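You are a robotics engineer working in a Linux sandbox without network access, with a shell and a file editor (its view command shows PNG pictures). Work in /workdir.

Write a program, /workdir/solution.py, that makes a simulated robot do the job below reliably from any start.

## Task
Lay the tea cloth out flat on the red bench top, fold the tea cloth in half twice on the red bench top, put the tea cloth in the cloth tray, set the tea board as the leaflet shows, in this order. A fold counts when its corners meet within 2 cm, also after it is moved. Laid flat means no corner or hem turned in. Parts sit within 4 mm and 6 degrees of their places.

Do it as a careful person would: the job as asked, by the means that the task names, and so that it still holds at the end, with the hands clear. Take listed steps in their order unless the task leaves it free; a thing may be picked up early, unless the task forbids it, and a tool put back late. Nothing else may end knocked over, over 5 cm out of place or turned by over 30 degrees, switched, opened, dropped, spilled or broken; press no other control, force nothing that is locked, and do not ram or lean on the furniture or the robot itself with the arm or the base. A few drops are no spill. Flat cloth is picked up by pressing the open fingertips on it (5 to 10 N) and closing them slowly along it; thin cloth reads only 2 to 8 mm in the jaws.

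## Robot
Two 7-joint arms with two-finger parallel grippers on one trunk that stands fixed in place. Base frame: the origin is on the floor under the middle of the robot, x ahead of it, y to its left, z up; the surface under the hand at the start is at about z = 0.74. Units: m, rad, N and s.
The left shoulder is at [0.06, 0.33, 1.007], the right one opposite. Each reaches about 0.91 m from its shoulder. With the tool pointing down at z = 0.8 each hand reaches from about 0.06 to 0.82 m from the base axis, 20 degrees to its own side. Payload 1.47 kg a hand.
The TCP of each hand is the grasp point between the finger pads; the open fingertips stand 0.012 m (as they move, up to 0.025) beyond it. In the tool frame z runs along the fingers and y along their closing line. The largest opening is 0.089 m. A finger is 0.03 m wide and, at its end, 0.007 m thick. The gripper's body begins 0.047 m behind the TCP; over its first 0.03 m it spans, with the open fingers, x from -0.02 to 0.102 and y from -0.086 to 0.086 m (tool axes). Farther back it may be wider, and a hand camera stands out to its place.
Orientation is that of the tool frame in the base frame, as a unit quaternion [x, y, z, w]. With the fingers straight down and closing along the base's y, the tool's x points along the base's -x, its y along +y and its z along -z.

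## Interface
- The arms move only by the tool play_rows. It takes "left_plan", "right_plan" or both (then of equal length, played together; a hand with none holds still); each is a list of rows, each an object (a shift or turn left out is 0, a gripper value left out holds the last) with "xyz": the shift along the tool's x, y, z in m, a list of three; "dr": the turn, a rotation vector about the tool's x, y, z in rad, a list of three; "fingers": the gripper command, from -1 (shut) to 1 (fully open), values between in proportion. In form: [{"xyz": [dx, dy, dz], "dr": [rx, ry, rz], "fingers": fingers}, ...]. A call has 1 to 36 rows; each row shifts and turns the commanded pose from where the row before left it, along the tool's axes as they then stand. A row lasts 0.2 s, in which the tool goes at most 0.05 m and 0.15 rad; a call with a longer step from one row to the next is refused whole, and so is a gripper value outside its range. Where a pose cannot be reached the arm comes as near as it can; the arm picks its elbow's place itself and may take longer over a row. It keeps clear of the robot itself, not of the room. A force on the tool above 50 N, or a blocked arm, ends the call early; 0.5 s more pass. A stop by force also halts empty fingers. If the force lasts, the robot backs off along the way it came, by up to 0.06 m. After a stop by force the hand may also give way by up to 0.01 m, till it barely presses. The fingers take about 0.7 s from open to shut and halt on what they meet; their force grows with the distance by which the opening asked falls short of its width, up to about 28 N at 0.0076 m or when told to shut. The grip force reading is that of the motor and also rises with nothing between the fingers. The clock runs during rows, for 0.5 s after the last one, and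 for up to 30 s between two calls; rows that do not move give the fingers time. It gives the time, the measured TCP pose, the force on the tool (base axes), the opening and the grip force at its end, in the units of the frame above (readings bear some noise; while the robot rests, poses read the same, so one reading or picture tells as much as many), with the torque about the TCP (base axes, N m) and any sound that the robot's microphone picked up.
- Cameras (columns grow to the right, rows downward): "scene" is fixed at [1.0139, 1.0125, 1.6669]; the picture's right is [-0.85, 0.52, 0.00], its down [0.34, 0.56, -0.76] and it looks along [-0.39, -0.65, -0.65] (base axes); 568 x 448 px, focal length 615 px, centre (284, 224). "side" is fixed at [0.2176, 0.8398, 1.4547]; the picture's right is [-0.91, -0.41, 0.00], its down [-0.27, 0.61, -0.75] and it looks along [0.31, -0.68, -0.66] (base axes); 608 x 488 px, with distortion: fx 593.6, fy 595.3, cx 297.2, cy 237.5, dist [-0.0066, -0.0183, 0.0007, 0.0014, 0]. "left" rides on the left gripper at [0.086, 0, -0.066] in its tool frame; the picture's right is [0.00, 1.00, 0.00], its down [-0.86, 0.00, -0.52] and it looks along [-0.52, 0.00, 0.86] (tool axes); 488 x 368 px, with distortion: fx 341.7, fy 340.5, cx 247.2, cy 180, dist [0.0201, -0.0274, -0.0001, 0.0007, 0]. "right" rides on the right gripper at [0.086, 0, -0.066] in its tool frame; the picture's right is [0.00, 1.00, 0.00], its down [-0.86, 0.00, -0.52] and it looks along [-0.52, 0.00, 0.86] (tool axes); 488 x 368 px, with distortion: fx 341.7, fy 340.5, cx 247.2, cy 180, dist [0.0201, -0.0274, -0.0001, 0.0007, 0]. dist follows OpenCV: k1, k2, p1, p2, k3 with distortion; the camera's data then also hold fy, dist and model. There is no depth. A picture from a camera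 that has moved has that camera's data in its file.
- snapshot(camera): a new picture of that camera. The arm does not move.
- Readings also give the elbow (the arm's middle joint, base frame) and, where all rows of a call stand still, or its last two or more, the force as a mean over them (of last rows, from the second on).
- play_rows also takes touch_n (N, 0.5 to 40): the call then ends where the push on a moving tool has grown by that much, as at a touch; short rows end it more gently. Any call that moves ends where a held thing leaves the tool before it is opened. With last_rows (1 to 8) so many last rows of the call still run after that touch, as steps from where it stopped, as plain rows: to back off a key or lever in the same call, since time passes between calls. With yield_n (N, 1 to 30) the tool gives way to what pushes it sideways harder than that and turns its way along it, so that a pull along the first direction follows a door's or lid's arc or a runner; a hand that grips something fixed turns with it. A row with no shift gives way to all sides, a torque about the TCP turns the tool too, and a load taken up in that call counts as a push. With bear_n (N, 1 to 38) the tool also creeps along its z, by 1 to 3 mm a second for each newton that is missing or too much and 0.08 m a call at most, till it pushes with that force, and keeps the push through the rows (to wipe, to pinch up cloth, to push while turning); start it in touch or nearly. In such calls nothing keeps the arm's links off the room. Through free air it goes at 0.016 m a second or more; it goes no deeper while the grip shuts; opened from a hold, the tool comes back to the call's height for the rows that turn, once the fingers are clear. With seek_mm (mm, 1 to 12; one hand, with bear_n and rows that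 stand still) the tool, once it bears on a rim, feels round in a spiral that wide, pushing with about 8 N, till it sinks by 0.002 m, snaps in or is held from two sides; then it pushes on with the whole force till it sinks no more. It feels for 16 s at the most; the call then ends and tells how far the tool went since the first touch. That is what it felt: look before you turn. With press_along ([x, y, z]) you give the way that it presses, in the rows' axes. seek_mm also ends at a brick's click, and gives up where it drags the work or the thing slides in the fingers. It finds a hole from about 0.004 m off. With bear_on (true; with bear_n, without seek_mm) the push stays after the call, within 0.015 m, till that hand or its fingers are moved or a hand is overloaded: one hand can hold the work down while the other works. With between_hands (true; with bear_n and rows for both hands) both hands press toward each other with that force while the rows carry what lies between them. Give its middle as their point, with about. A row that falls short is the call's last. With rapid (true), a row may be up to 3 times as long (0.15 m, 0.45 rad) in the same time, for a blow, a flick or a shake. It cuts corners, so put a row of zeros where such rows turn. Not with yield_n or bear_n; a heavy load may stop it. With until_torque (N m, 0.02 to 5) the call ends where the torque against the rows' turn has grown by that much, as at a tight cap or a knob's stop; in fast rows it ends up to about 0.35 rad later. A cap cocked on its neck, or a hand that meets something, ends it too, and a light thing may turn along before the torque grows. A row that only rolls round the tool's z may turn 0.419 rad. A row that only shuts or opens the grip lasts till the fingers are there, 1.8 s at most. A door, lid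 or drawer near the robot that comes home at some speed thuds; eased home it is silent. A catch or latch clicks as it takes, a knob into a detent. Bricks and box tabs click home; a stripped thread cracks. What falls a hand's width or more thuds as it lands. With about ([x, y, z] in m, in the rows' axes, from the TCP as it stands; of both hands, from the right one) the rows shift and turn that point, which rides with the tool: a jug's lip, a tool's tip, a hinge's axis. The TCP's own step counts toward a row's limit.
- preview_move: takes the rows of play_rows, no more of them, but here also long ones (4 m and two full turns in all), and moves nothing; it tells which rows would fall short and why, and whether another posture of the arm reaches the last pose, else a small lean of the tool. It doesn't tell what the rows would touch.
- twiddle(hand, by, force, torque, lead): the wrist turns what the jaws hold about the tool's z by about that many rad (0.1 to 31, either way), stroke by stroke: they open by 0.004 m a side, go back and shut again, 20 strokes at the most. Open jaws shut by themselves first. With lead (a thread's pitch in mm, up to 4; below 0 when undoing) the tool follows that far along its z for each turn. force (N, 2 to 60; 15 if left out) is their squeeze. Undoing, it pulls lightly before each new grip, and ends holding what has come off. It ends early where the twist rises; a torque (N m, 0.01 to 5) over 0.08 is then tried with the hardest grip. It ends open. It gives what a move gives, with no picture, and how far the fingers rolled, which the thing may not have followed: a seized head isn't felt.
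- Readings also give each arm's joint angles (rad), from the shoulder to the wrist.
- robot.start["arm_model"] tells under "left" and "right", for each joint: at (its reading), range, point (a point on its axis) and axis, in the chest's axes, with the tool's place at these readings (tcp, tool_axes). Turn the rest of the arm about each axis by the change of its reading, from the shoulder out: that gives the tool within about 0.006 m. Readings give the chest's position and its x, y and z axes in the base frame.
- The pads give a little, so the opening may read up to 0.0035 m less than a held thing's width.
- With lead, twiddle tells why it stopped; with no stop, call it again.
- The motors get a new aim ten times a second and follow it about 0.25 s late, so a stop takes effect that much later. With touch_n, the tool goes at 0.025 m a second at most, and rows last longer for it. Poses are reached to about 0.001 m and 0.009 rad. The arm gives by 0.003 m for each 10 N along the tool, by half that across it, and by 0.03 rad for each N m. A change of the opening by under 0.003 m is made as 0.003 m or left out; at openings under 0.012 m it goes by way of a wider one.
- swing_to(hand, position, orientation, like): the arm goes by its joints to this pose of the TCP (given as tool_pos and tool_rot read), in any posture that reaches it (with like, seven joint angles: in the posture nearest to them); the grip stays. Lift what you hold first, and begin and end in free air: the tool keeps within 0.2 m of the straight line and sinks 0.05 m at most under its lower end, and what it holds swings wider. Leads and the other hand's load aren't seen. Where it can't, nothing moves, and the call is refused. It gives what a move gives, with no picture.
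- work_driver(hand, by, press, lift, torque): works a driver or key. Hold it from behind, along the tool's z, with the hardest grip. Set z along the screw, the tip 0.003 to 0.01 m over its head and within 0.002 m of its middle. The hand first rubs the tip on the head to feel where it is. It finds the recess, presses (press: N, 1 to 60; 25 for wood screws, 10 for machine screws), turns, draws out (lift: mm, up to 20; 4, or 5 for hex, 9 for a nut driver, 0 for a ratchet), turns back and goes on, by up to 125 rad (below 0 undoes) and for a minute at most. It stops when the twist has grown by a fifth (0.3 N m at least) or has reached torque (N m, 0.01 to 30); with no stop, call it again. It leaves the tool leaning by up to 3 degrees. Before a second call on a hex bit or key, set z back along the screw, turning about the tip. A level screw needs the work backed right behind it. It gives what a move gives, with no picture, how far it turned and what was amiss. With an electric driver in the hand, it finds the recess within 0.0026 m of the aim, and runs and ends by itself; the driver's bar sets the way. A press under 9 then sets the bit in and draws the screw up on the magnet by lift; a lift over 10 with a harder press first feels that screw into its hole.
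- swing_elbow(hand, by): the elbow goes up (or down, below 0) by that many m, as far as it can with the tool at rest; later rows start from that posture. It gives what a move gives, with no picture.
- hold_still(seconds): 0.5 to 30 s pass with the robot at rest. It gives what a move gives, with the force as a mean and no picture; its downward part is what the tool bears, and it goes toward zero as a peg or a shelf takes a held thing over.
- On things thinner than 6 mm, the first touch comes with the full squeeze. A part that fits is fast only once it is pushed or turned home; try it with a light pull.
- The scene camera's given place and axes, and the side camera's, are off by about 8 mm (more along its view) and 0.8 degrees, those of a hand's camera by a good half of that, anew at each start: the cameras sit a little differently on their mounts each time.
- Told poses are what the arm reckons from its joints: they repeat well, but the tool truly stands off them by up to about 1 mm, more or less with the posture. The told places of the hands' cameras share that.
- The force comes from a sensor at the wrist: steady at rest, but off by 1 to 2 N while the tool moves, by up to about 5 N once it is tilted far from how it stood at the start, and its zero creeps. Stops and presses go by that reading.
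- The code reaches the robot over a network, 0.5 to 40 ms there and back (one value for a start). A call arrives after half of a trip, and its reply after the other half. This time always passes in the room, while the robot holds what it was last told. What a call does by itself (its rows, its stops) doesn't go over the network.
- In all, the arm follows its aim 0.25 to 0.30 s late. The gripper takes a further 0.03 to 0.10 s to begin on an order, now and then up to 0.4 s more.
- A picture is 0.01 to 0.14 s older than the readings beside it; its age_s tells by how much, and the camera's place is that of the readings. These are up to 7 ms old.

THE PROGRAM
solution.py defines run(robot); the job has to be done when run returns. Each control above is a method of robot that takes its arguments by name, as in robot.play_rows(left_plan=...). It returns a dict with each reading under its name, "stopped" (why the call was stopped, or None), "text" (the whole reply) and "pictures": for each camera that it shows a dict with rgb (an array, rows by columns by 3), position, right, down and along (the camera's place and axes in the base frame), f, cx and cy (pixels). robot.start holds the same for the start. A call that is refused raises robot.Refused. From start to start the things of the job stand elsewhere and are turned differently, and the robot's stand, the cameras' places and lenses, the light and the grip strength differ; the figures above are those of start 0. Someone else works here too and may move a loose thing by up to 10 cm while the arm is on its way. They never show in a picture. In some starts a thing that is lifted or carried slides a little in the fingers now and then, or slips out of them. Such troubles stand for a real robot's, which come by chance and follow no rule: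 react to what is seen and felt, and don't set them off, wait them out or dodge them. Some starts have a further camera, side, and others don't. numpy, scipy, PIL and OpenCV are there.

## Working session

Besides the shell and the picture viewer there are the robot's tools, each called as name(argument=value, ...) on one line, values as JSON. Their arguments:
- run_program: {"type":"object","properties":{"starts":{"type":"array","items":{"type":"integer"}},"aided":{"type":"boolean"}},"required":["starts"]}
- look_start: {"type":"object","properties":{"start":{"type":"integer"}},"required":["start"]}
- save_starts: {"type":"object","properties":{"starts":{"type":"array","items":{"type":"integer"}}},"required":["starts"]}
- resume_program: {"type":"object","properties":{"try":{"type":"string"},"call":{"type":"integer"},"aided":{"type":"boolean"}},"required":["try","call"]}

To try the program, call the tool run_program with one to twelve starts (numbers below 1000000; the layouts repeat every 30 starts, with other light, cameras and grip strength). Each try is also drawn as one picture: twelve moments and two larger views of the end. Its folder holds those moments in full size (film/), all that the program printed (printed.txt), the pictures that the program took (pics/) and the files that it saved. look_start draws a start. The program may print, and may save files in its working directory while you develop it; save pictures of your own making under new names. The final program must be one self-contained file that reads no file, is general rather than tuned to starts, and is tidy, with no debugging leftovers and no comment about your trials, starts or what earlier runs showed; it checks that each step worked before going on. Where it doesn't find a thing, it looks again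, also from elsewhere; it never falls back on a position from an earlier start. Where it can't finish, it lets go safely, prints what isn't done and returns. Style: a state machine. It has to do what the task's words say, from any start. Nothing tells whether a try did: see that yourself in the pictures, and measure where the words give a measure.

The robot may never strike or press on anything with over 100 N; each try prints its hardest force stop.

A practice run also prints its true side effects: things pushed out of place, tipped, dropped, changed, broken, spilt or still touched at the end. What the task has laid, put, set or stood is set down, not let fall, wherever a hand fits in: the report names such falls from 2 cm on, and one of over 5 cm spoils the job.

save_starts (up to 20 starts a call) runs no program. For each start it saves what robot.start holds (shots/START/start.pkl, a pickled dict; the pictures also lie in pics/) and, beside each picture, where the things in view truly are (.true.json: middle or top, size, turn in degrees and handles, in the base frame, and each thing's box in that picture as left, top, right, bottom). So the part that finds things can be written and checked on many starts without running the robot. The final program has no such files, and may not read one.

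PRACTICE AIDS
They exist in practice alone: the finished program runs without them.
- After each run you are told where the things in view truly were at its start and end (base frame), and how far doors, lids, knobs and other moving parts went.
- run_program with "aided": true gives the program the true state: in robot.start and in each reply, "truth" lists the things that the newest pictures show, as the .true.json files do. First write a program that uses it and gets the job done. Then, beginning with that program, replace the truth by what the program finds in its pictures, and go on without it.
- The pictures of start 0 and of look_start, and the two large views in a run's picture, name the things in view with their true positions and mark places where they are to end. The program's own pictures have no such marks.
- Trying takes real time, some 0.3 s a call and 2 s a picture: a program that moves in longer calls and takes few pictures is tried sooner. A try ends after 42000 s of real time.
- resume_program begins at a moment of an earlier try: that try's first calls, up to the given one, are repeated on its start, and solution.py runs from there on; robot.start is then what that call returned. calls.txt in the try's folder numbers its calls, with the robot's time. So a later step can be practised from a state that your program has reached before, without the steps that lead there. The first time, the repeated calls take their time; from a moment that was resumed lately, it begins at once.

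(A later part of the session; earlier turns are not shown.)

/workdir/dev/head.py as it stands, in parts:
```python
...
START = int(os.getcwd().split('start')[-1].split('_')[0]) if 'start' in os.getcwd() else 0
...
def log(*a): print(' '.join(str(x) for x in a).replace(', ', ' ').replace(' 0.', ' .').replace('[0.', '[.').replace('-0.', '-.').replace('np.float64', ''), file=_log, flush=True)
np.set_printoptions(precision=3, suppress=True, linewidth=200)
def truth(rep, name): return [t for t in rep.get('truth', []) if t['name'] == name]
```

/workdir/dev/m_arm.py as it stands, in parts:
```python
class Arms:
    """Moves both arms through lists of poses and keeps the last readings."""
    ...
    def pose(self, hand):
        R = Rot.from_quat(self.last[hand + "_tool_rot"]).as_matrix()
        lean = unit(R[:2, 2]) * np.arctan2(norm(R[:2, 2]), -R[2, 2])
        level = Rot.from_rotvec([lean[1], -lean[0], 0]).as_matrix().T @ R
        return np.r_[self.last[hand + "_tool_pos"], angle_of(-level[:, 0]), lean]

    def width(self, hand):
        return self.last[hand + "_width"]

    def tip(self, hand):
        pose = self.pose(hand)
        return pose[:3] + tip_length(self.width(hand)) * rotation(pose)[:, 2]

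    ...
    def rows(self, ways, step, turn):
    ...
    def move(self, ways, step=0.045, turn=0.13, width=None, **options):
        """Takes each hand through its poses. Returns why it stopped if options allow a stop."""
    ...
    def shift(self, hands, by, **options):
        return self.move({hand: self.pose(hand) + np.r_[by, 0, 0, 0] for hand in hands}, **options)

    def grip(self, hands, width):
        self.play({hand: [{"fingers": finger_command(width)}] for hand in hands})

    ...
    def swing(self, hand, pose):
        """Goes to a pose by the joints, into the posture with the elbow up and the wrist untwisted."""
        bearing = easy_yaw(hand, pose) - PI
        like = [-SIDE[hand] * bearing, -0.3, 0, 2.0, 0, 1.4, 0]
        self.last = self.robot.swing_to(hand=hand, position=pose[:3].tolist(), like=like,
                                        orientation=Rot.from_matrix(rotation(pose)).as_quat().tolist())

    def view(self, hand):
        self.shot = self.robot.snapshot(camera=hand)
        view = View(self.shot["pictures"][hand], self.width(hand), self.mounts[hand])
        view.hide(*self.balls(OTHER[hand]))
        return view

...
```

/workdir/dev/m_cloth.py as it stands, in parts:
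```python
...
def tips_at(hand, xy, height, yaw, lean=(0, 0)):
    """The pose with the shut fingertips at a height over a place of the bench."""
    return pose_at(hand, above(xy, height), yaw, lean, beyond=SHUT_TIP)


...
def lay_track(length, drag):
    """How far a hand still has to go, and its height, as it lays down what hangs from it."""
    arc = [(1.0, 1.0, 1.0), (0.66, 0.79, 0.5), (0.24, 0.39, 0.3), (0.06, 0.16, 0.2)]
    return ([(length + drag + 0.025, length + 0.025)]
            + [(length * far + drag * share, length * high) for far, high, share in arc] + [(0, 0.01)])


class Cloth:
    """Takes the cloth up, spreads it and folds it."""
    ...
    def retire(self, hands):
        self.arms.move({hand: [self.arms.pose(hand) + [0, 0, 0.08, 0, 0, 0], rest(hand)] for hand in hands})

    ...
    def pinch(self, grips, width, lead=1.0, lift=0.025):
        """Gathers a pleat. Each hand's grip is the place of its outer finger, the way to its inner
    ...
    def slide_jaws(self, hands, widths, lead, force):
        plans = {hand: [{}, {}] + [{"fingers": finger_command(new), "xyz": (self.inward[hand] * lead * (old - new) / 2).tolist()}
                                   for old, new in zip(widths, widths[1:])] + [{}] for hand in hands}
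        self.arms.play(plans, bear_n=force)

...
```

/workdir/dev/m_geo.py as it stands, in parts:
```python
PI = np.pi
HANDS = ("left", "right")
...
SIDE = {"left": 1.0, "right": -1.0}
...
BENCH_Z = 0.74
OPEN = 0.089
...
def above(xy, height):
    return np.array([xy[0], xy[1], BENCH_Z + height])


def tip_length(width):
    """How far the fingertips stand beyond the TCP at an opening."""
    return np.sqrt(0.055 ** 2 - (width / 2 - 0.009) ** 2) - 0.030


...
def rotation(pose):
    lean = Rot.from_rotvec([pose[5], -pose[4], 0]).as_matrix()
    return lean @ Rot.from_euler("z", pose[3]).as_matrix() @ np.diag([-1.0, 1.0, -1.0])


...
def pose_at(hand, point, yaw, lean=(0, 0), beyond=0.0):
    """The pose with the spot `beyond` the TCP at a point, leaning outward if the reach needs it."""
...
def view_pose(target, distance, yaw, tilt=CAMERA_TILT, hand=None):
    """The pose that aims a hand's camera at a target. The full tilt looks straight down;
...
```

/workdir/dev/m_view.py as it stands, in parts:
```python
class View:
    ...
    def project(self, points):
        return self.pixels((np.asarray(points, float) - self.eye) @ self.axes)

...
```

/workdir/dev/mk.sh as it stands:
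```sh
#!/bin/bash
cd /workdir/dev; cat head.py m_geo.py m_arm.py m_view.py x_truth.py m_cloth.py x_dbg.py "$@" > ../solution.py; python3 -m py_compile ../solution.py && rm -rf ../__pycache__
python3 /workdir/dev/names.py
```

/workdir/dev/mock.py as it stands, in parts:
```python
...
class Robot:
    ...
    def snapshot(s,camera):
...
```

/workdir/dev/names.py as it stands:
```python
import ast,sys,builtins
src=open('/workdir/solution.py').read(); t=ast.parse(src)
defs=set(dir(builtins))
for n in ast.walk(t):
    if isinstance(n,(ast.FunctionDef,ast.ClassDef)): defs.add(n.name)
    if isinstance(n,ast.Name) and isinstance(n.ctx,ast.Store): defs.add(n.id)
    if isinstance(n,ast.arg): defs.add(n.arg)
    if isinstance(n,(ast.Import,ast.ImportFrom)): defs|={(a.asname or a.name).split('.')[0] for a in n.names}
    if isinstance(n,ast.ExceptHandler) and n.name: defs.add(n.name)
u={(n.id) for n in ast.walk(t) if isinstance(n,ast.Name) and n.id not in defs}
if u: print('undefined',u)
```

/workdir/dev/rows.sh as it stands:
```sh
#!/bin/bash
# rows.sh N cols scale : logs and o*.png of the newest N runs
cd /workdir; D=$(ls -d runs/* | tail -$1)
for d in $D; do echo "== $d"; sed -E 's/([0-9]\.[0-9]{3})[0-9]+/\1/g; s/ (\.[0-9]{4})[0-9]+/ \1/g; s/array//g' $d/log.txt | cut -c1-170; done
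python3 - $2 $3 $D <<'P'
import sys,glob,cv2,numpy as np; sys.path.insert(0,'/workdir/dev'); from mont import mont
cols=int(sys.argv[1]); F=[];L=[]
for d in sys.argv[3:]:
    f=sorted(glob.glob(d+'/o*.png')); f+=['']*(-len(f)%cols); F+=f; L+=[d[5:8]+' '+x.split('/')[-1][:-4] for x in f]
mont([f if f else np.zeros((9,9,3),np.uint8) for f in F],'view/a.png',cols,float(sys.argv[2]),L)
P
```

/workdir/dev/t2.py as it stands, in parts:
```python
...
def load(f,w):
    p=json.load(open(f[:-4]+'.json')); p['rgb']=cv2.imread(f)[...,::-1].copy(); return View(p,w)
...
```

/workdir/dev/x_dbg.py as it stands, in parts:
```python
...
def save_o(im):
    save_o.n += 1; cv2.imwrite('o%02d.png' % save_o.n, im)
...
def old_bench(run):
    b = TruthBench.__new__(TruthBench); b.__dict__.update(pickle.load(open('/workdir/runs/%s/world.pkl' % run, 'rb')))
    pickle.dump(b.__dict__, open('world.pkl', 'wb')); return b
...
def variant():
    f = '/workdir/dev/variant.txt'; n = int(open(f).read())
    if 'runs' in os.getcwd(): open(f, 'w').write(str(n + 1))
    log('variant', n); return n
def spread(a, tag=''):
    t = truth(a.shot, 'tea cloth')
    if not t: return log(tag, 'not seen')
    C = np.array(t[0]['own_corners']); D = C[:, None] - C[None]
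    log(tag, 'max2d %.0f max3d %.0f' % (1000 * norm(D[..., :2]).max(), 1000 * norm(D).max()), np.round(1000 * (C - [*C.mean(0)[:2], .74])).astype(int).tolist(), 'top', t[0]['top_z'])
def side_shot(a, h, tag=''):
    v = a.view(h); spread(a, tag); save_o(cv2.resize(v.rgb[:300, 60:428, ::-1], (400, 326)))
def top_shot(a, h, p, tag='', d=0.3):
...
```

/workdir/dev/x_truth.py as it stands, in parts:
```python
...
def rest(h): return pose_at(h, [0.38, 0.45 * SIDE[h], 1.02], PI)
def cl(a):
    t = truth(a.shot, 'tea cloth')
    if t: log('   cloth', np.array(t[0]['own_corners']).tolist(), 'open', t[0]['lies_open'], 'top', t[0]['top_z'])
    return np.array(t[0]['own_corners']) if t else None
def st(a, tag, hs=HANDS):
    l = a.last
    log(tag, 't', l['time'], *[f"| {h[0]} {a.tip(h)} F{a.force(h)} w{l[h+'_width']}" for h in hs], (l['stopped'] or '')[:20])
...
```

View /workdir/view/a.png

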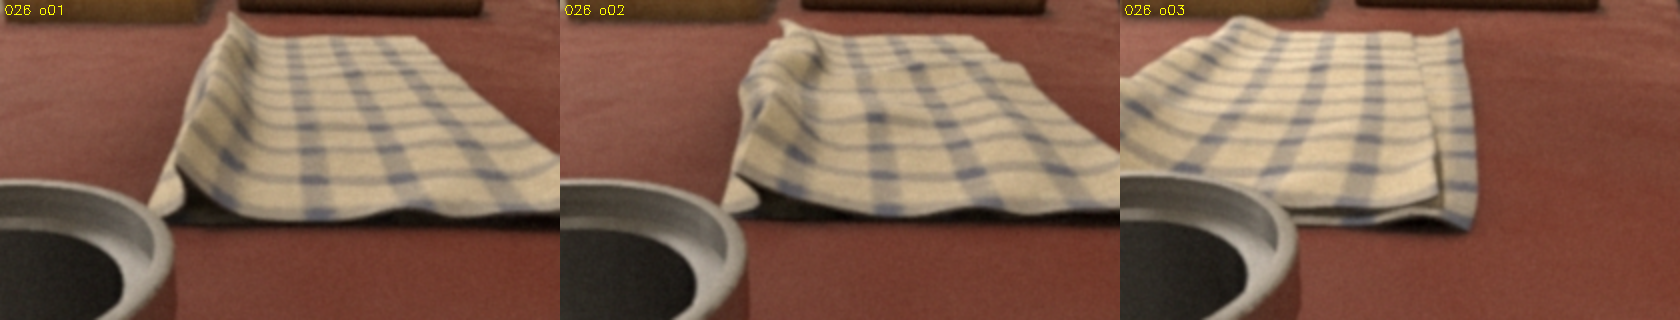

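```bash
cd /workdir
cat > dev/e17.py <<'E'
def go(robot):
    a = Arms(robot); b = old_bench('017_start%d' % START); c = Cloth(a, b); V = variant()
    a.mounts = pickle.load(open('/workdir/runs/020_start54/mounts.pkl', 'rb'))
    for h in HANDS: a.swing(h, rest(h))
    h, g = 'left', 'right'; Y = np.array([0, 1.0]); y0, y1 = -0.094, 0.204
    def side(p, tag):
        a.move({g: view_pose(above(p, 0.03), 0.3, PI / 2, -0.45)}, width=OPEN); side_shot(a, g, tag)
    if V < 2:
        x = [0.56, 0.595][V]; w = 0.055
        c.pinch({h: (np.array([x, y0 + 0.008]), Y, PI)}, w, 1, 0.01)
        back = 0.012 + w; ya, yb = y0 + back, y1 - back; R = (yb - ya) / 2
        P = [tips_at(h, [x, ya + R * (1 - np.cos(t))], max(0.9 * R * np.sin(t), 0.022), PI, -Y * 0.95 * t / PI) for t in np.linspace(0, PI, 9)[1:]]
        a.move({h: P[:4]}, step=0.02); side([0.55, 0.05], 'top')
        a.move({h: P[4:]}, step=0.02); side_shot(a, g, 'down')
        a.grip([h], 0.02); side_shot(a, g, 'open')
        a.move({h: a.pose(h) - np.r_[0.06 * rotation(a.pose(h))[:, 2], 0, 0, 0]}, step=0.01); side_shot(a, g, 'free')
        c.retire(HANDS); top_shot(a, h, [0.55, 0.13], 'end')
    else:
        X = {'left': 0.603, 'right': 0.492}; yaw = {'left': 0.0, 'right': PI}; out = {'left': np.array([-0.15, 0]), 'right': np.array([0.15, 0])}; w = 0.06
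        a.move({k: [pose_at(k, above([X[k] + SIDE[k] * 0.04, 0.055], 0.13), yaw[k], out[k]), pose_at(k, above([X[k], 0.055], 0.04), yaw[k], out[k], tip_length(w))] for k in HANDS}, width=w)
        for k in HANDS: a.shift([k], [0, 0, -0.048], step=0.005, touch_n=3); c.inward[k] = np.zeros(3)
        c.slide_jaws(HANDS, np.r_[np.arange(w, 0.0125, -0.006), 0], 0, 9); a.shift(HANDS, [0, 0, 0.01]); st(a, 'held')
        track = lay_track(0.13, 0.03)
        P = {k: [tips_at(k, [X[k], 0.16 - far], max(high, 0.022), yaw[k], out[k] - Y * 0.7 * (1 - (high - 0.01) / track[0][1])) for far, high in track] for k in HANDS}
        a.move({k: [tips_at(k, a.tip(k), 0.185, yaw[k], out[k]), P[k][0] + [0, 0, 0.03, 0, 0, 0], P[k][0]] for k in HANDS}, step=0.03)
        a.shot = robot.snapshot(camera='scene'); spread(a, 'hang')
        a.move({k: P[k][1:] for k in HANDS}, step=0.02); a.shot = robot.snapshot(camera='scene'); spread(a, 'down')
        a.grip(HANDS, 0.016)
        a.move({k: a.pose(k) - np.r_[0.05 * rotation(a.pose(k))[:, 2], 0, 0, 0] for k in HANDS}, step=0.015)
        a.move({k: a.pose(k) + [0.05 * SIDE[k], 0, 0.08, 0, 0, 0] for k in HANDS}); a.move({g: rest(g)}); a.move({h: rest(h)})
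        side([0.55, 0.1], 'free'); a.move({g: rest(g)}); top_shot(a, h, [0.55, 0.1], 'end')
E
dev/mk.sh e17.py; for v in 0 2; do echo $v > dev/variant.txt; python3 dev/mock.py 54 2>&1 | tail -7 | cut -c1-160; done; echo 0 > dev/variant.txt
```

```text
held t 9.2 | l [ .56  -.027  .741] F[. . .] w0.003 
top max2d 417 max3d 417 [[147 148 2] [147 -148 2] [-147 -148 2] [-147 148 2]] top .742
down max2d 417 max3d 417 [[147 148 2] [147 -148 2] [-147 -148 2] [-147 148 2]] top .742
open max2d 417 max3d 417 [[147 148 2] [147 -148 2] [-147 -148 2] [-147 148 2]] top .742
free max2d 417 max3d 417 [[147 148 2] [147 -148 2] [-147 -148 2] [-147 148 2]] top .742
end max2d 417 max3d 417 [[147 148 2] [147 -148 2] [-147 -148 2] [-147 148 2]] top .742
calls 13 time 24.499999999999996
GAP -0.058 [ 0.625  0.055  0.835 -0.    -0.15  -0.   ] [ 0.47   0.055  0.835  3.142  0.15  -0.   ]
held t 14.3 | l [.602 .055 .741] F[. . .] w0.003 | r [.493 .055 .741] F[. . .] w0.003 
hang not seen
down not seen
free max2d 417 max3d 417 [[147 148 2] [147 -148 2] [-147 -148 2] [-147 148 2]] top .742
end max2d 417 max3d 417 [[147 148 2] [147 -148 2] [-147 -148 2] [-147 148 2]] top .742
calls 17 time 41.300000000000004
```

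```bash
cd /workdir; sed -i "s/yaw = {'left': 0.0, 'right': PI}/yaw = {'left': PI, 'right': 0.0}/" dev/e17.py; dev/mk.sh e17.py; for v in 2; do echo $v > dev/variant.txt; python3 dev/mock.py 54 2>&1 | tail -7 | cut -c1-160; done; echo 0 > dev/variant.txt
```

```text
GAP -0.001 [ 0.607  0.105  0.833  3.142 -0.15  -0.422] [ 0.488  0.105  0.833  0.     0.15  -0.422]
GAP -0.003 [ 0.607  0.119  0.823  3.142 -0.15  -0.469] [ 0.488  0.119  0.823  0.     0.15  -0.469]
GAP -0.004 [ 0.606  0.132  0.812  3.142 -0.15  -0.516] [ 0.489  0.132  0.812  0.     0.15  -0.516]
down not seen
free max2d 417 max3d 417 [[147 148 2] [147 -148 2] [-147 -148 2] [-147 148 2]] top .742
end max2d 417 max3d 417 [[147 148 2] [147 -148 2] [-147 -148 2] [-147 148 2]] top .742
calls 17 time 40.1
```

```bash
cd /workdir; sed -i "s/np.array(\[-0.15, 0\])/np.array([-0.2, 0])/; s/np.array(\[0.15, 0\])/np.array([0.2, 0])/" dev/e17.py; dev/mk.sh e17.py; echo 0 > dev/variant.txt
```

```text
(no output)
```

resume_program(try="runs/021_start54", call=181, aided=true)

```text
start 54: the program ran to its end; ended at 347 s after 18 calls; force stops 0; side effects: none; picture: runs/027_start54/film.png
truly, at the start (base frame, m): tea cloth middle [0.564, 0.074, 0.756], its own corners [[0.572, 0.166, 0.745], [0.509, 0.107, 0.742], [0.489, 0.039, 0.751], [0.618, 0.04, 0.741]], 25% lying open; red bench top top [0.675, 0.08, 0.74], turned -90.0 degrees; tray top [0.604, 0.427, 0.745], turned -98.0 degrees; tea board middle [0.38, 0.402, 0.751], turned -89.0 degrees; brewing pot middle [0.358, -0.353, 0.771], turned -105.0 degrees; leaf caddy middle [0.76, -0.22, 0.772], turned 23.0 degrees; tasting cup middle [0.332, 0.196, 0.759], turned 97.0 degrees; tasting cup middle [0.605, -0.215, 0.759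], turned 14.0 degrees; tasting cup middle [0.357, 0.045, 0.759], turned -95.0 degrees; tasting cup middle [0.635, -0.443, 0.759], turned -17.0 degrees; tea strainer middle [0.478, -0.196, 0.762], turned -110.0 degrees; pot lid middle [0.369, -0.26, 0.755], turned 165.0 degrees; cloth tray middle [0.604, 0.427, 0.749], turned -98.0 degrees
truly, at the end (base frame, m): tea cloth middle [0.55, 0.123, 0.748], its own corners [[0.605, 0.121, 0.765], [0.596, 0.186, 0.745], [0.62, 0.208, 0.744], [0.614, 0.21, 0.743]], 27% lying open; red bench top top [0.675, 0.08, 0.74], turned -90.0 degrees; tray top [0.604, 0.427, 0.745], turned -98.0 degrees; tea board middle [0.38, 0.402, 0.751], turned -89.0 degrees; brewing pot middle [0.358, -0.353, 0.771], turned -105.0 degrees; leaf caddy middle [0.76, -0.22, 0.772], turned 23.0 degrees; tasting cup middle [0.331, 0.582, 0.759], turned 166.0 degrees; tasting cup middle [0.605, -0.215, 0.759], turned 14.0 degrees; tasting cup middle [0.449, -0.275, 0.759], turned -123.0 degrees; tasting cup middle [0.635, -0.443, 0.759], turned -17.0 degrees; tea strainer middle [0.478, -0.196, 0.762], turned -110.0 degrees; pot lid middle [0.369, -0.26, 0.755], turned 165.0 degrees; cloth tray middle [0.604, 0.427, 0.749], turned -98.0 degrees; leaflet middle [0.875, 0.063, 0.873], turned -81.0 degrees
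```

resume_program(try="runs/021_start54", call=181, aided=true)

```text
start 54: the program ran to its end; ended at 346 s after 18 calls; force stops 0; side effects: none; picture: runs/028_start54/film.png
truly, at the start (base frame, m): tea cloth middle [0.564, 0.074, 0.756], its own corners [[0.572, 0.166, 0.745], [0.509, 0.107, 0.742], [0.489, 0.039, 0.751], [0.618, 0.04, 0.741]], 25% lying open; red bench top top [0.675, 0.08, 0.74], turned -90.0 degrees; tray top [0.604, 0.427, 0.745], turned -98.0 degrees; tea board middle [0.38, 0.402, 0.751], turned -89.0 degrees; brewing pot middle [0.358, -0.353, 0.771], turned -105.0 degrees; leaf caddy middle [0.76, -0.22, 0.772], turned 23.0 degrees; tasting cup middle [0.332, 0.196, 0.759], turned 97.0 degrees; tasting cup middle [0.605, -0.215, 0.759], turned 14.0 degrees; tasting cup middle [0.357, 0.045, 0.759], turned -95.0 degrees; tasting cup middle [0.635, -0.443, 0.759], turned -17.0 degrees; tea strainer middle [0.478, -0.196, 0.762], turned -110.0 degrees; pot lid middle [0.369, -0.26, 0.755], turned 165.0 degrees; cloth tray middle [0.604, 0.427, 0.749], turned -98.0 degrees
truly, at the end (base frame, m): tea cloth middle [0.56, 0.094, 0.747], its own corners [[0.626, -0.058, 0.742], [0.615, 0.13, 0.747], [0.623, 0.198, 0.743], [0.615, 0.201, 0.743]], 35% lying open; red bench top top [0.675, 0.08, 0.74], turned -90.0 degrees; tray top [0.604, 0.427, 0.745], turned -98.0 degrees; tea board middle [0.38, 0.402, 0.751], turned -89.0 degrees; brewing pot middle [0.358, -0.353, 0.771], turned -105.0 degrees; leaf caddy middle [0.76, -0.22, 0.772], turned 23.0 degrees; tasting cup middle [0.331, 0.582, 0.759], turned 166.0 degrees; tasting cup middle [0.605, -0.215, 0.759], turned 14.0 degrees; tasting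 cup middle [0.449, -0.275, 0.759], turned -123.0 degrees; tasting cup middle [0.635, -0.443, 0.759], turned -17.0 degrees; tea strainer middle [0.478, -0.196, 0.762], turned -110.0 degrees; pot lid middle [0.369, -0.26, 0.755], turned 165.0 degrees; cloth tray middle [0.604, 0.427, 0.749], turned -98.0 degrees; leaflet middle [0.875, 0.063, 0.873], turned -81.0 degrees
```

resume_program(try="runs/021_start54", call=181, aided=true)

```text
start 54: the program ran to its end; ended at 369 s after 21 calls; force stops 0; side effects: none; picture: runs/029_start54/film.png
truly, at the start (base frame, m): tea cloth middle [0.564, 0.074, 0.756], its own corners [[0.572, 0.166, 0.745], [0.509, 0.107, 0.742], [0.489, 0.039, 0.751], [0.618, 0.04, 0.741]], 25% lying open; red bench top top [0.675, 0.08, 0.74], turned -90.0 degrees; tray top [0.604, 0.427, 0.745], turned -98.0 degrees; tea board middle [0.38, 0.402, 0.751], turned -89.0 degrees; brewing pot middle [0.358, -0.353, 0.771], turned -105.0 degrees; leaf caddy middle [0.76, -0.22, 0.772], turned 23.0 degrees; tasting cup middle [0.332, 0.196, 0.759], turned 97.0 degrees; tasting cup middle [0.605, -0.215, 0.759], turned 14.0 degrees; tasting cup middle [0.357, 0.045, 0.759], turned -95.0 degrees; tasting cup middle [0.635, -0.443, 0.759], turned -17.0 degrees; tea strainer middle [0.478, -0.196, 0.762], turned -110.0 degrees; pot lid middle [0.369, -0.26, 0.755], turned 165.0 degrees; cloth tray middle [0.604, 0.427, 0.749], turned -98.0 degrees
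truly, at the end (base frame, m): tea cloth middle [0.55, 0.113, 0.747], its own corners [[0.628, 0.044, 0.741], [0.624, 0.044, 0.751], [0.622, 0.057, 0.741], [0.597, 0.035, 0.741]], 26% lying open; red bench top top [0.675, 0.08, 0.74], turned -90.0 degrees; tray top [0.604, 0.427, 0.745], turned -98.0 degrees; tea board middle [0.38, 0.402, 0.751], turned -89.0 degrees; brewing pot middle [0.358, -0.353, 0.771], turned -105.0 degrees; leaf caddy middle [0.76, -0.22, 0.772], turned 23.0 degrees; tasting cup middle [0.331, 0.582, 0.759], turned 166.0 degrees; tasting cup middle [0.605, -0.215, 0.759], turned 14.0 degrees; tasting cup middle [0.449, -0.275, 0.759], turned -123.0 degrees; tasting cup middle [0.635, -0.443, 0.759], turned -17.0 degrees; tea strainer middle [0.478, -0.196, 0.762], turned -110.0 degrees; pot lid middle [0.369, -0.26, 0.755], turned 165.0 degrees; leaflet middle [0.875, 0.063, 0.873], turned -81.0 degrees; cloth tray middle [0.604, 0.427, 0.749], turned -98.0 degrees
```

```bash
cd /workdir; dev/rows.sh 3 5 0.85
```

```text
== runs/027_start54
variant 0
held t 330.4 | l [ .557 -.029  .749] F[-1.2 -.1  5. ] w0.005 
top max2d 168 max3d 179 [[3 -92 65] [-28 -60 100] [15 75 4] [10 76 4]] top .848
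down max2d 95 max3d 97 [[3 -59 23] [-27 -10 31] [16 34 4] [10 36 3]] top .795
open max2d 99 max3d 100 [[3 -60 16] [-30 -16 25] [17 37 3] [11 39 3]] top .792
free max2d 89 max3d 92 [[-4 -60 25] [-13 5 5] [11 27 4] [5 29 3]] top .787
end max2d 89 max3d 92 [[-4 -60 25] [-13 5 5] [11 27 4] [5 29 3]] top .787
== runs/028_start54
variant 1
held t 330.2 | l [ .592 -.028  .745] F[-.2  .1  .4] w0.010 
top max2d 264 max3d 264 [[4 -159 1] [-2 -48 61] [3 101 3] [-4 105 3]] top .83
down max2d 259 max3d 259 [[9 -174 2] [-12 9 21] [6 81 4] [-1 85 3]] top .779
open max2d 259 max3d 259 [[7 -175 2] [-5 12 8] [4 80 3] [-4 84 3]] top .78
free max2d 259 max3d 259 [[6 -176 2] [-5 12 7] [3 80 3] [-5 83 3]] top .775
end max2d 259 max3d 259 [[6 -176 2] [-5 12 7] [3 80 3] [-5 83 3]] top .775
== runs/029_start54
variant 2
held t 341.9 | l [.6   .055 .749] F[-.2 -.2  1.1] w0.004 | r [.496 .055 .747] F[-.5 -.5  1.8] w0.007 
hang max2d 34 max3d 38 [[8 -3 35] [2 -17 39] [4 7 38] [-15 12 21]] top .922
down max2d 33 max3d 33 [[10 -1 1] [6 -1 11] [4 12 1] [-20 -10 1]] top .784
free max2d 33 max3d 33 [[10 -1 1] [6 -1 11] [4 12 1] [-21 -10 1]] top .775
end max2d 33 max3d 33 [[10 -1 1] [6 -1 11] [4 12 1] [-21 -10 1]] top .775
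```

View /workdir/view/a.png

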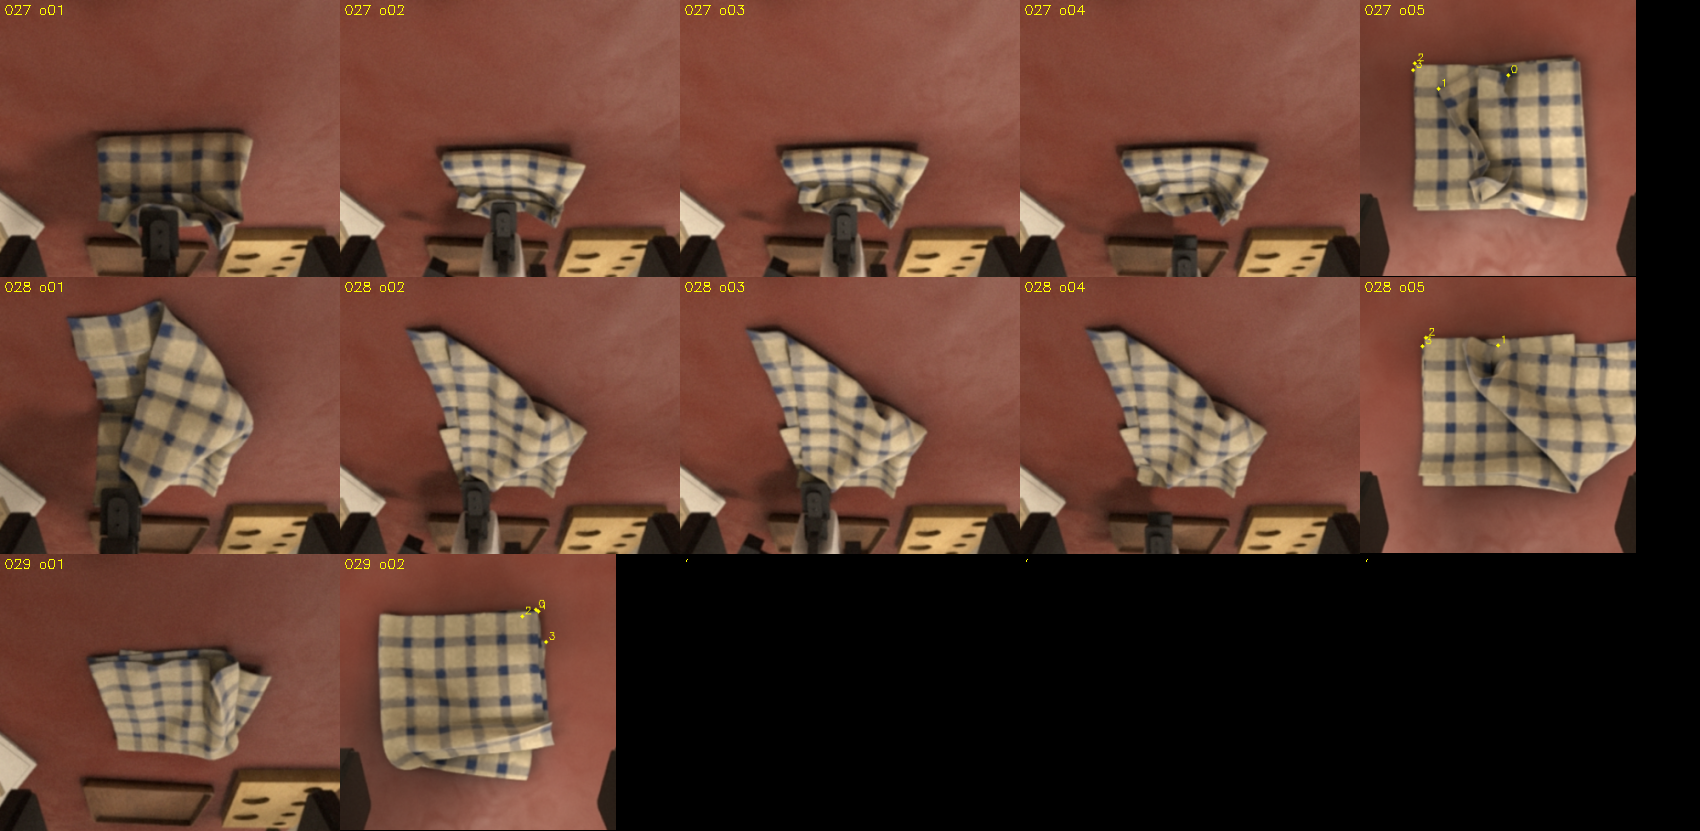

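```bash
cd /workdir; ls runs/026_start54/pics runs/023_start54/pics| head -40; python3 - <<'P'
import cv2,glob,sys; sys.path.insert(0,'dev'); from mont import mont
f=sorted(glob.glob('runs/026_start54/pics/*right.png'))
I=[cv2.resize(cv2.imread(x)[::-1,::-1][85:215,130:400],None,fx=3.3,fy=3.3,interpolation=cv2.INTER_CUBIC) for x in f[-3:-1]]
f=sorted(glob.glob('runs/023_start54/pics/*right.png'))
I+=[cv2.resize(cv2.imread(x)[::-1,::-1][10:290,90:330],None,fx=2,fy=2,interpolation=cv2.INTER_CUBIC) for x in f[-4:-2]]
import numpy as np
top=np.hstack(I[:2]); bot=np.hstack(I[2:]); bot=np.pad(bot,((0,0),(0,top.shape[1]-bot.shape[1]),(0,0)))
cv2.imwrite('view/a.png',np.vstack([top,bot]))
P
```

```text
runs/023_start54/pics:
225_left.json
225_left.png
234_right.json
234_right.png
236_right.json
236_right.png
238_right.json
238_right.png
240_right.json
240_right.png
244_right.json
244_right.png

runs/026_start54/pics:
225_right.json
225_right.png
234_right.json
234_right.png
242_right.json
242_right.png
```

View /workdir/view/a.png

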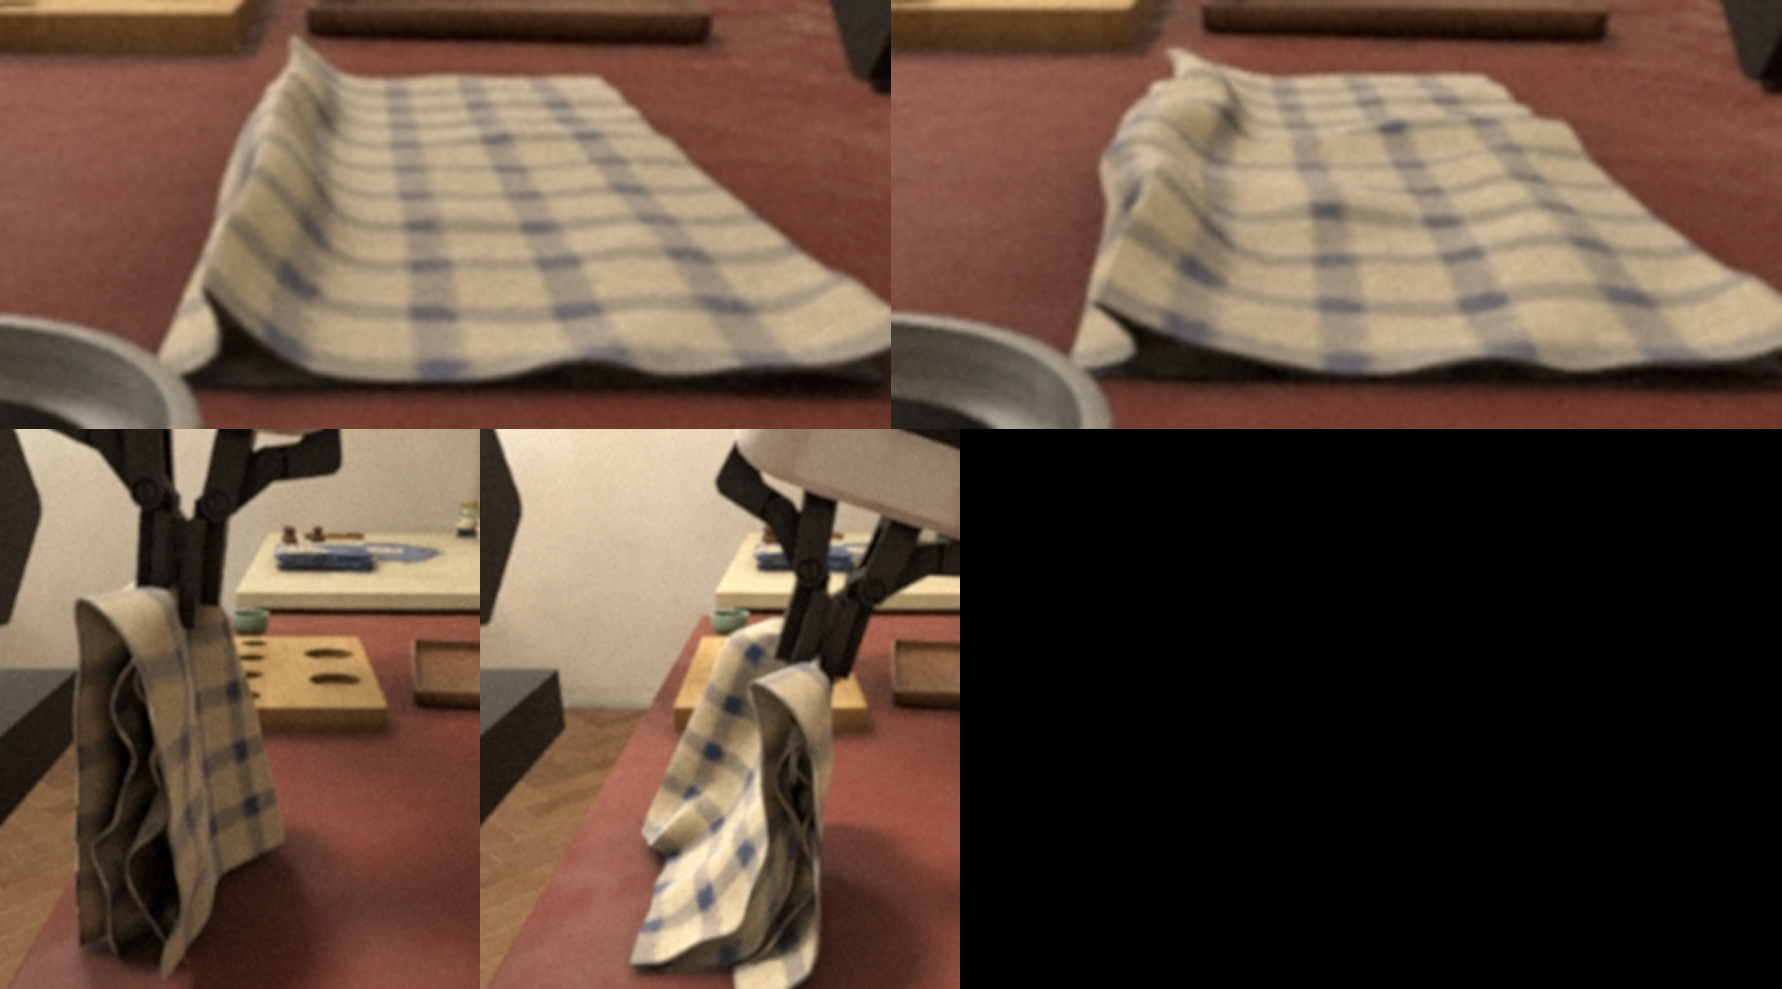

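```bash
cd /workdir; python3 - <<'P'
import cv2,glob,sys,numpy as np
def crop(f,b,z): return cv2.resize(cv2.imread(f)[::-1,::-1][b[1]:b[3],b[0]:b[2]],None,fx=z,fy=z,interpolation=cv2.INTER_CUBIC)
a=sorted(glob.glob('runs/025_start54/pics/*right.png')); b=sorted(glob.glob('runs/027_start54/pics/*left.png')); c=sorted(glob.glob('runs/029_start54/pics/*right.png'))
I=[crop(a[-4],(70,40,330,290),2.4),crop(b[-1],(120,60,380,310),2.4),crop(c[-1],(120,80,380,330),2.4)]
cv2.imwrite('view/a.png',np.hstack(I))
P
```

```text
(no output)
```

View /workdir/view/a.png

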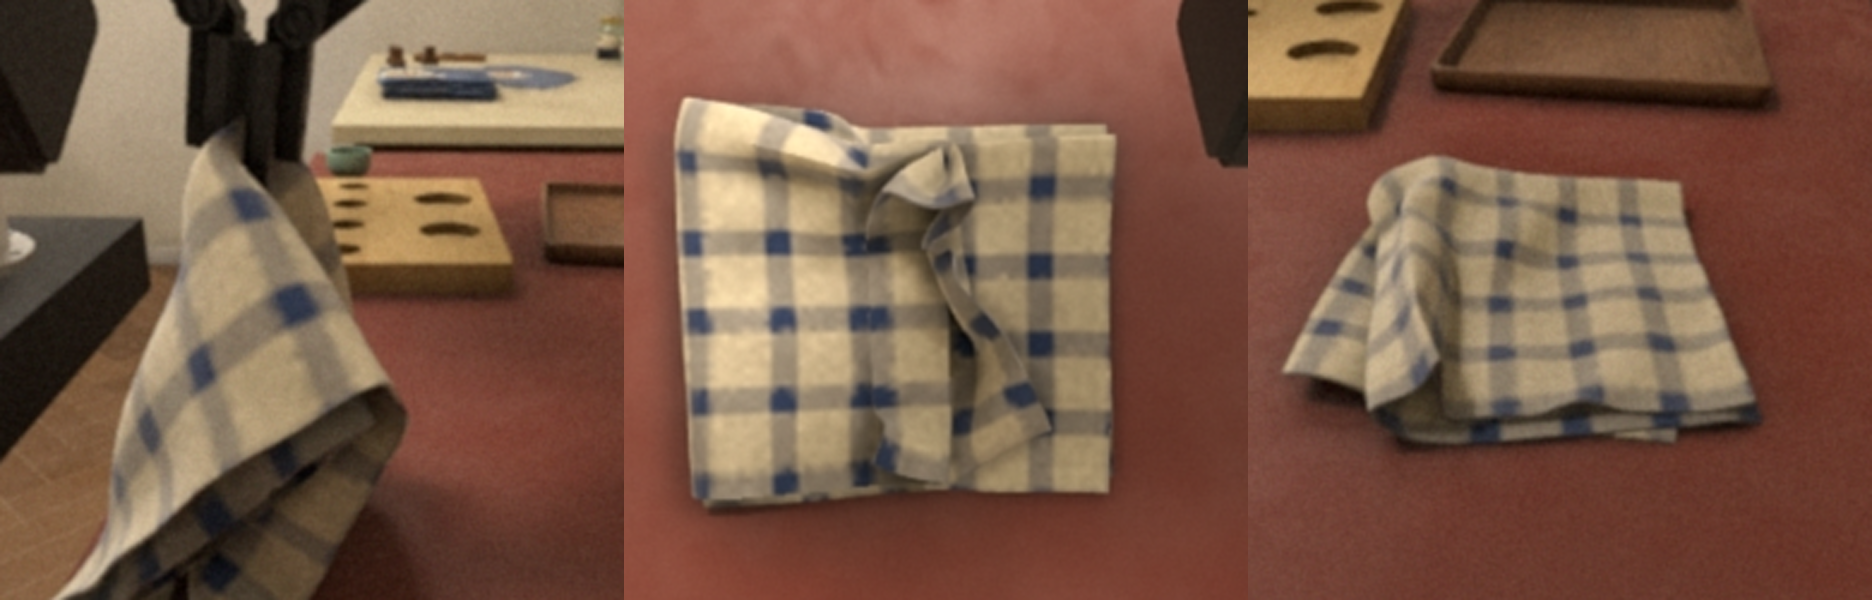

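```bash
cd /workdir
cat > dev/e18.py <<'E'
def go(robot):
    a = Arms(robot); b = old_bench('017_start%d' % START); c = Cloth(a, b)
    a.mounts = pickle.load(open('/workdir/runs/020_start54/mounts.pkl', 'rb'))
    h, g = 'left', 'right'
    def shot(x):
        v = a.view(g); p = v.project([x, -0.107, BENCH_Z + 0.018]).astype(int)
        save_o(cv2.resize(v.rgb[p[1] - 50:p[1] + 50, p[0] - 75:p[0] + 75][::-1, ::-1, ::-1], None, fx=2.4, fy=2.4, interpolation=cv2.INTER_CUBIC)); log(x, 'w', a.width(h))
    for x, w, f in ((0.5055, 0.06, 9), (0.5055, 0.04, 9), (0.5155, 0.06, 6)):
        a.move({g: view_pose(above([x, -0.107], 0.015), 0.2, PI / 2, -0.55)}, width=OPEN)
        a.move({h: [pose_at(h, above([x, -0.085], z), -PI / 2, beyond=tip_length(w)) for z in (0.1, 0.03)]}, width=w)
        a.shift([h], [0, 0, -0.038], step=0.005, touch_n=3); c.inward[h] = np.zeros(3)
        W = np.arange(w, 0.0125, -0.006); k = len(W) // 2
        c.slide_jaws([h], W[:k + 1], 0, f); shot(x)
        c.slide_jaws([h], W[k:], 0, f); shot(x)
        c.slide_jaws([h], np.r_[W[-1], 0], 0, f); shot(x)
        a.shift([h], [0, 0, 0.012]); shot(x); a.shift([h], [0, 0, -0.005])
        a.move({h: a.pose(h) + [0, 0, BENCH_Z + 0.002 - a.tip(h)[2], 0, 0, 0]}, step=0.01)
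        c.slide_jaws([h], np.r_[0.003, np.arange(0.012, w + 0.008, 0.006)], 0, 6); a.shift([h], [0, 0, 0.04]); shot(x); cl(a)
E
dev/mk.sh e18.py; python3 dev/mock.py 54 2>&1 | tail -3 | cut -c1-220
```

```text
0.5155 w .06600000000000002
   cloth [[.6375 .1475 .742] [.6375 -.1475 .742] [.3425 -.1475 .742] [.3425 .1475 .742]] open 1.0 top .742
calls 35 time 58.700000000000024
```

resume_program(try="runs/018_start54", call=140, aided=true)

```text
start 54: the program ran to its end; ended at 334 s after 48 calls; force stops 0; side effects: none; picture: runs/030_start54/film.png
truly, at the start (base frame, m): tea cloth middle [0.564, 0.074, 0.756], its own corners [[0.572, 0.166, 0.745], [0.509, 0.107, 0.742], [0.489, 0.039, 0.751], [0.618, 0.04, 0.741]], 25% lying open; red bench top top [0.675, 0.08, 0.74], turned -90.0 degrees; tray top [0.604, 0.427, 0.745], turned -98.0 degrees; tea board middle [0.38, 0.402, 0.751], turned -89.0 degrees; brewing pot middle [0.358, -0.353, 0.771], turned -105.0 degrees; leaf caddy middle [0.76, -0.22, 0.772], turned 23.0 degrees; tasting cup middle [0.332, 0.196, 0.759], turned 97.0 degrees; tasting cup middle [0.605, -0.215, 0.759], turned 14.0 degrees; tasting cup middle [0.357, 0.045, 0.759], turned -95.0 degrees; tasting cup middle [0.635, -0.443, 0.759], turned -17.0 degrees; tea strainer middle [0.478, -0.196, 0.762], turned -110.0 degrees; pot lid middle [0.369, -0.26, 0.755], turned 165.0 degrees; cloth tray middle [0.604, 0.427, 0.749], turned -98.0 degrees
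truly, at the end (base frame, m): tea cloth middle [0.51, 0.021, 0.743], its own corners [[0.388, -0.128, 0.747], [0.643, -0.128, 0.746], [0.657, 0.16, 0.741], [0.36, 0.16, 0.741]], 92% lying open; red bench top top [0.675, 0.08, 0.74], turned -90.0 degrees; tray top [0.604, 0.427, 0.745], turned -98.0 degrees; tea board middle [0.38, 0.402, 0.751], turned -89.0 degrees; brewing pot middle [0.358, -0.353, 0.771], turned -105.0 degrees; leaf caddy middle [0.76, -0.22, 0.772], turned 23.0 degrees; tasting cup middle [0.331, 0.582, 0.759], turned 166.0 degrees; tasting cup middle [0.605, -0.215, 0.759], turned 14.0 degrees; tasting cup middle [0.449, -0.275, 0.759], turned -123.0 degrees; tasting cup middle [0.635, -0.443, 0.759], turned -17.0 degrees; tea strainer middle [0.478, -0.196, 0.762], turned -110.0 degrees; pot lid middle [0.369, -0.26, 0.755], turned 165.0 degrees; leaflet middle [0.875, 0.063, 0.873], turned -81.0 degrees
```

```bash
cd /workdir; dev/rows.sh 1 5 1
```

```text
== runs/030_start54
0.505 w .0337
0.505 w .0165
0.505 w .0117
0.505 w .0112
0.505 w .0664
   cloth [[.358 -.103 .747] [.648 -.111 .746] [.653 .181 .741] [.357 .18 .741]] open .96 top .752
0.505 w .0264
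0.505 w .0143
0.505 w .0048
0.505 w .0024
0.505 w .0484
   cloth [[.366 -.111 .747] [.637 -.118 .745] [.654 .176 .741] [.357 .178 .741]] open .96 top .754
0.515 w .0337
0.515 w .0156
0.515 w .0035
0.515 w .0035
0.515 w .0656
   cloth [[.388 -.128 .747] [.643 -.128 .746] [.657 .16 .741] [.36 .16 .741]] open .92 top .76
```

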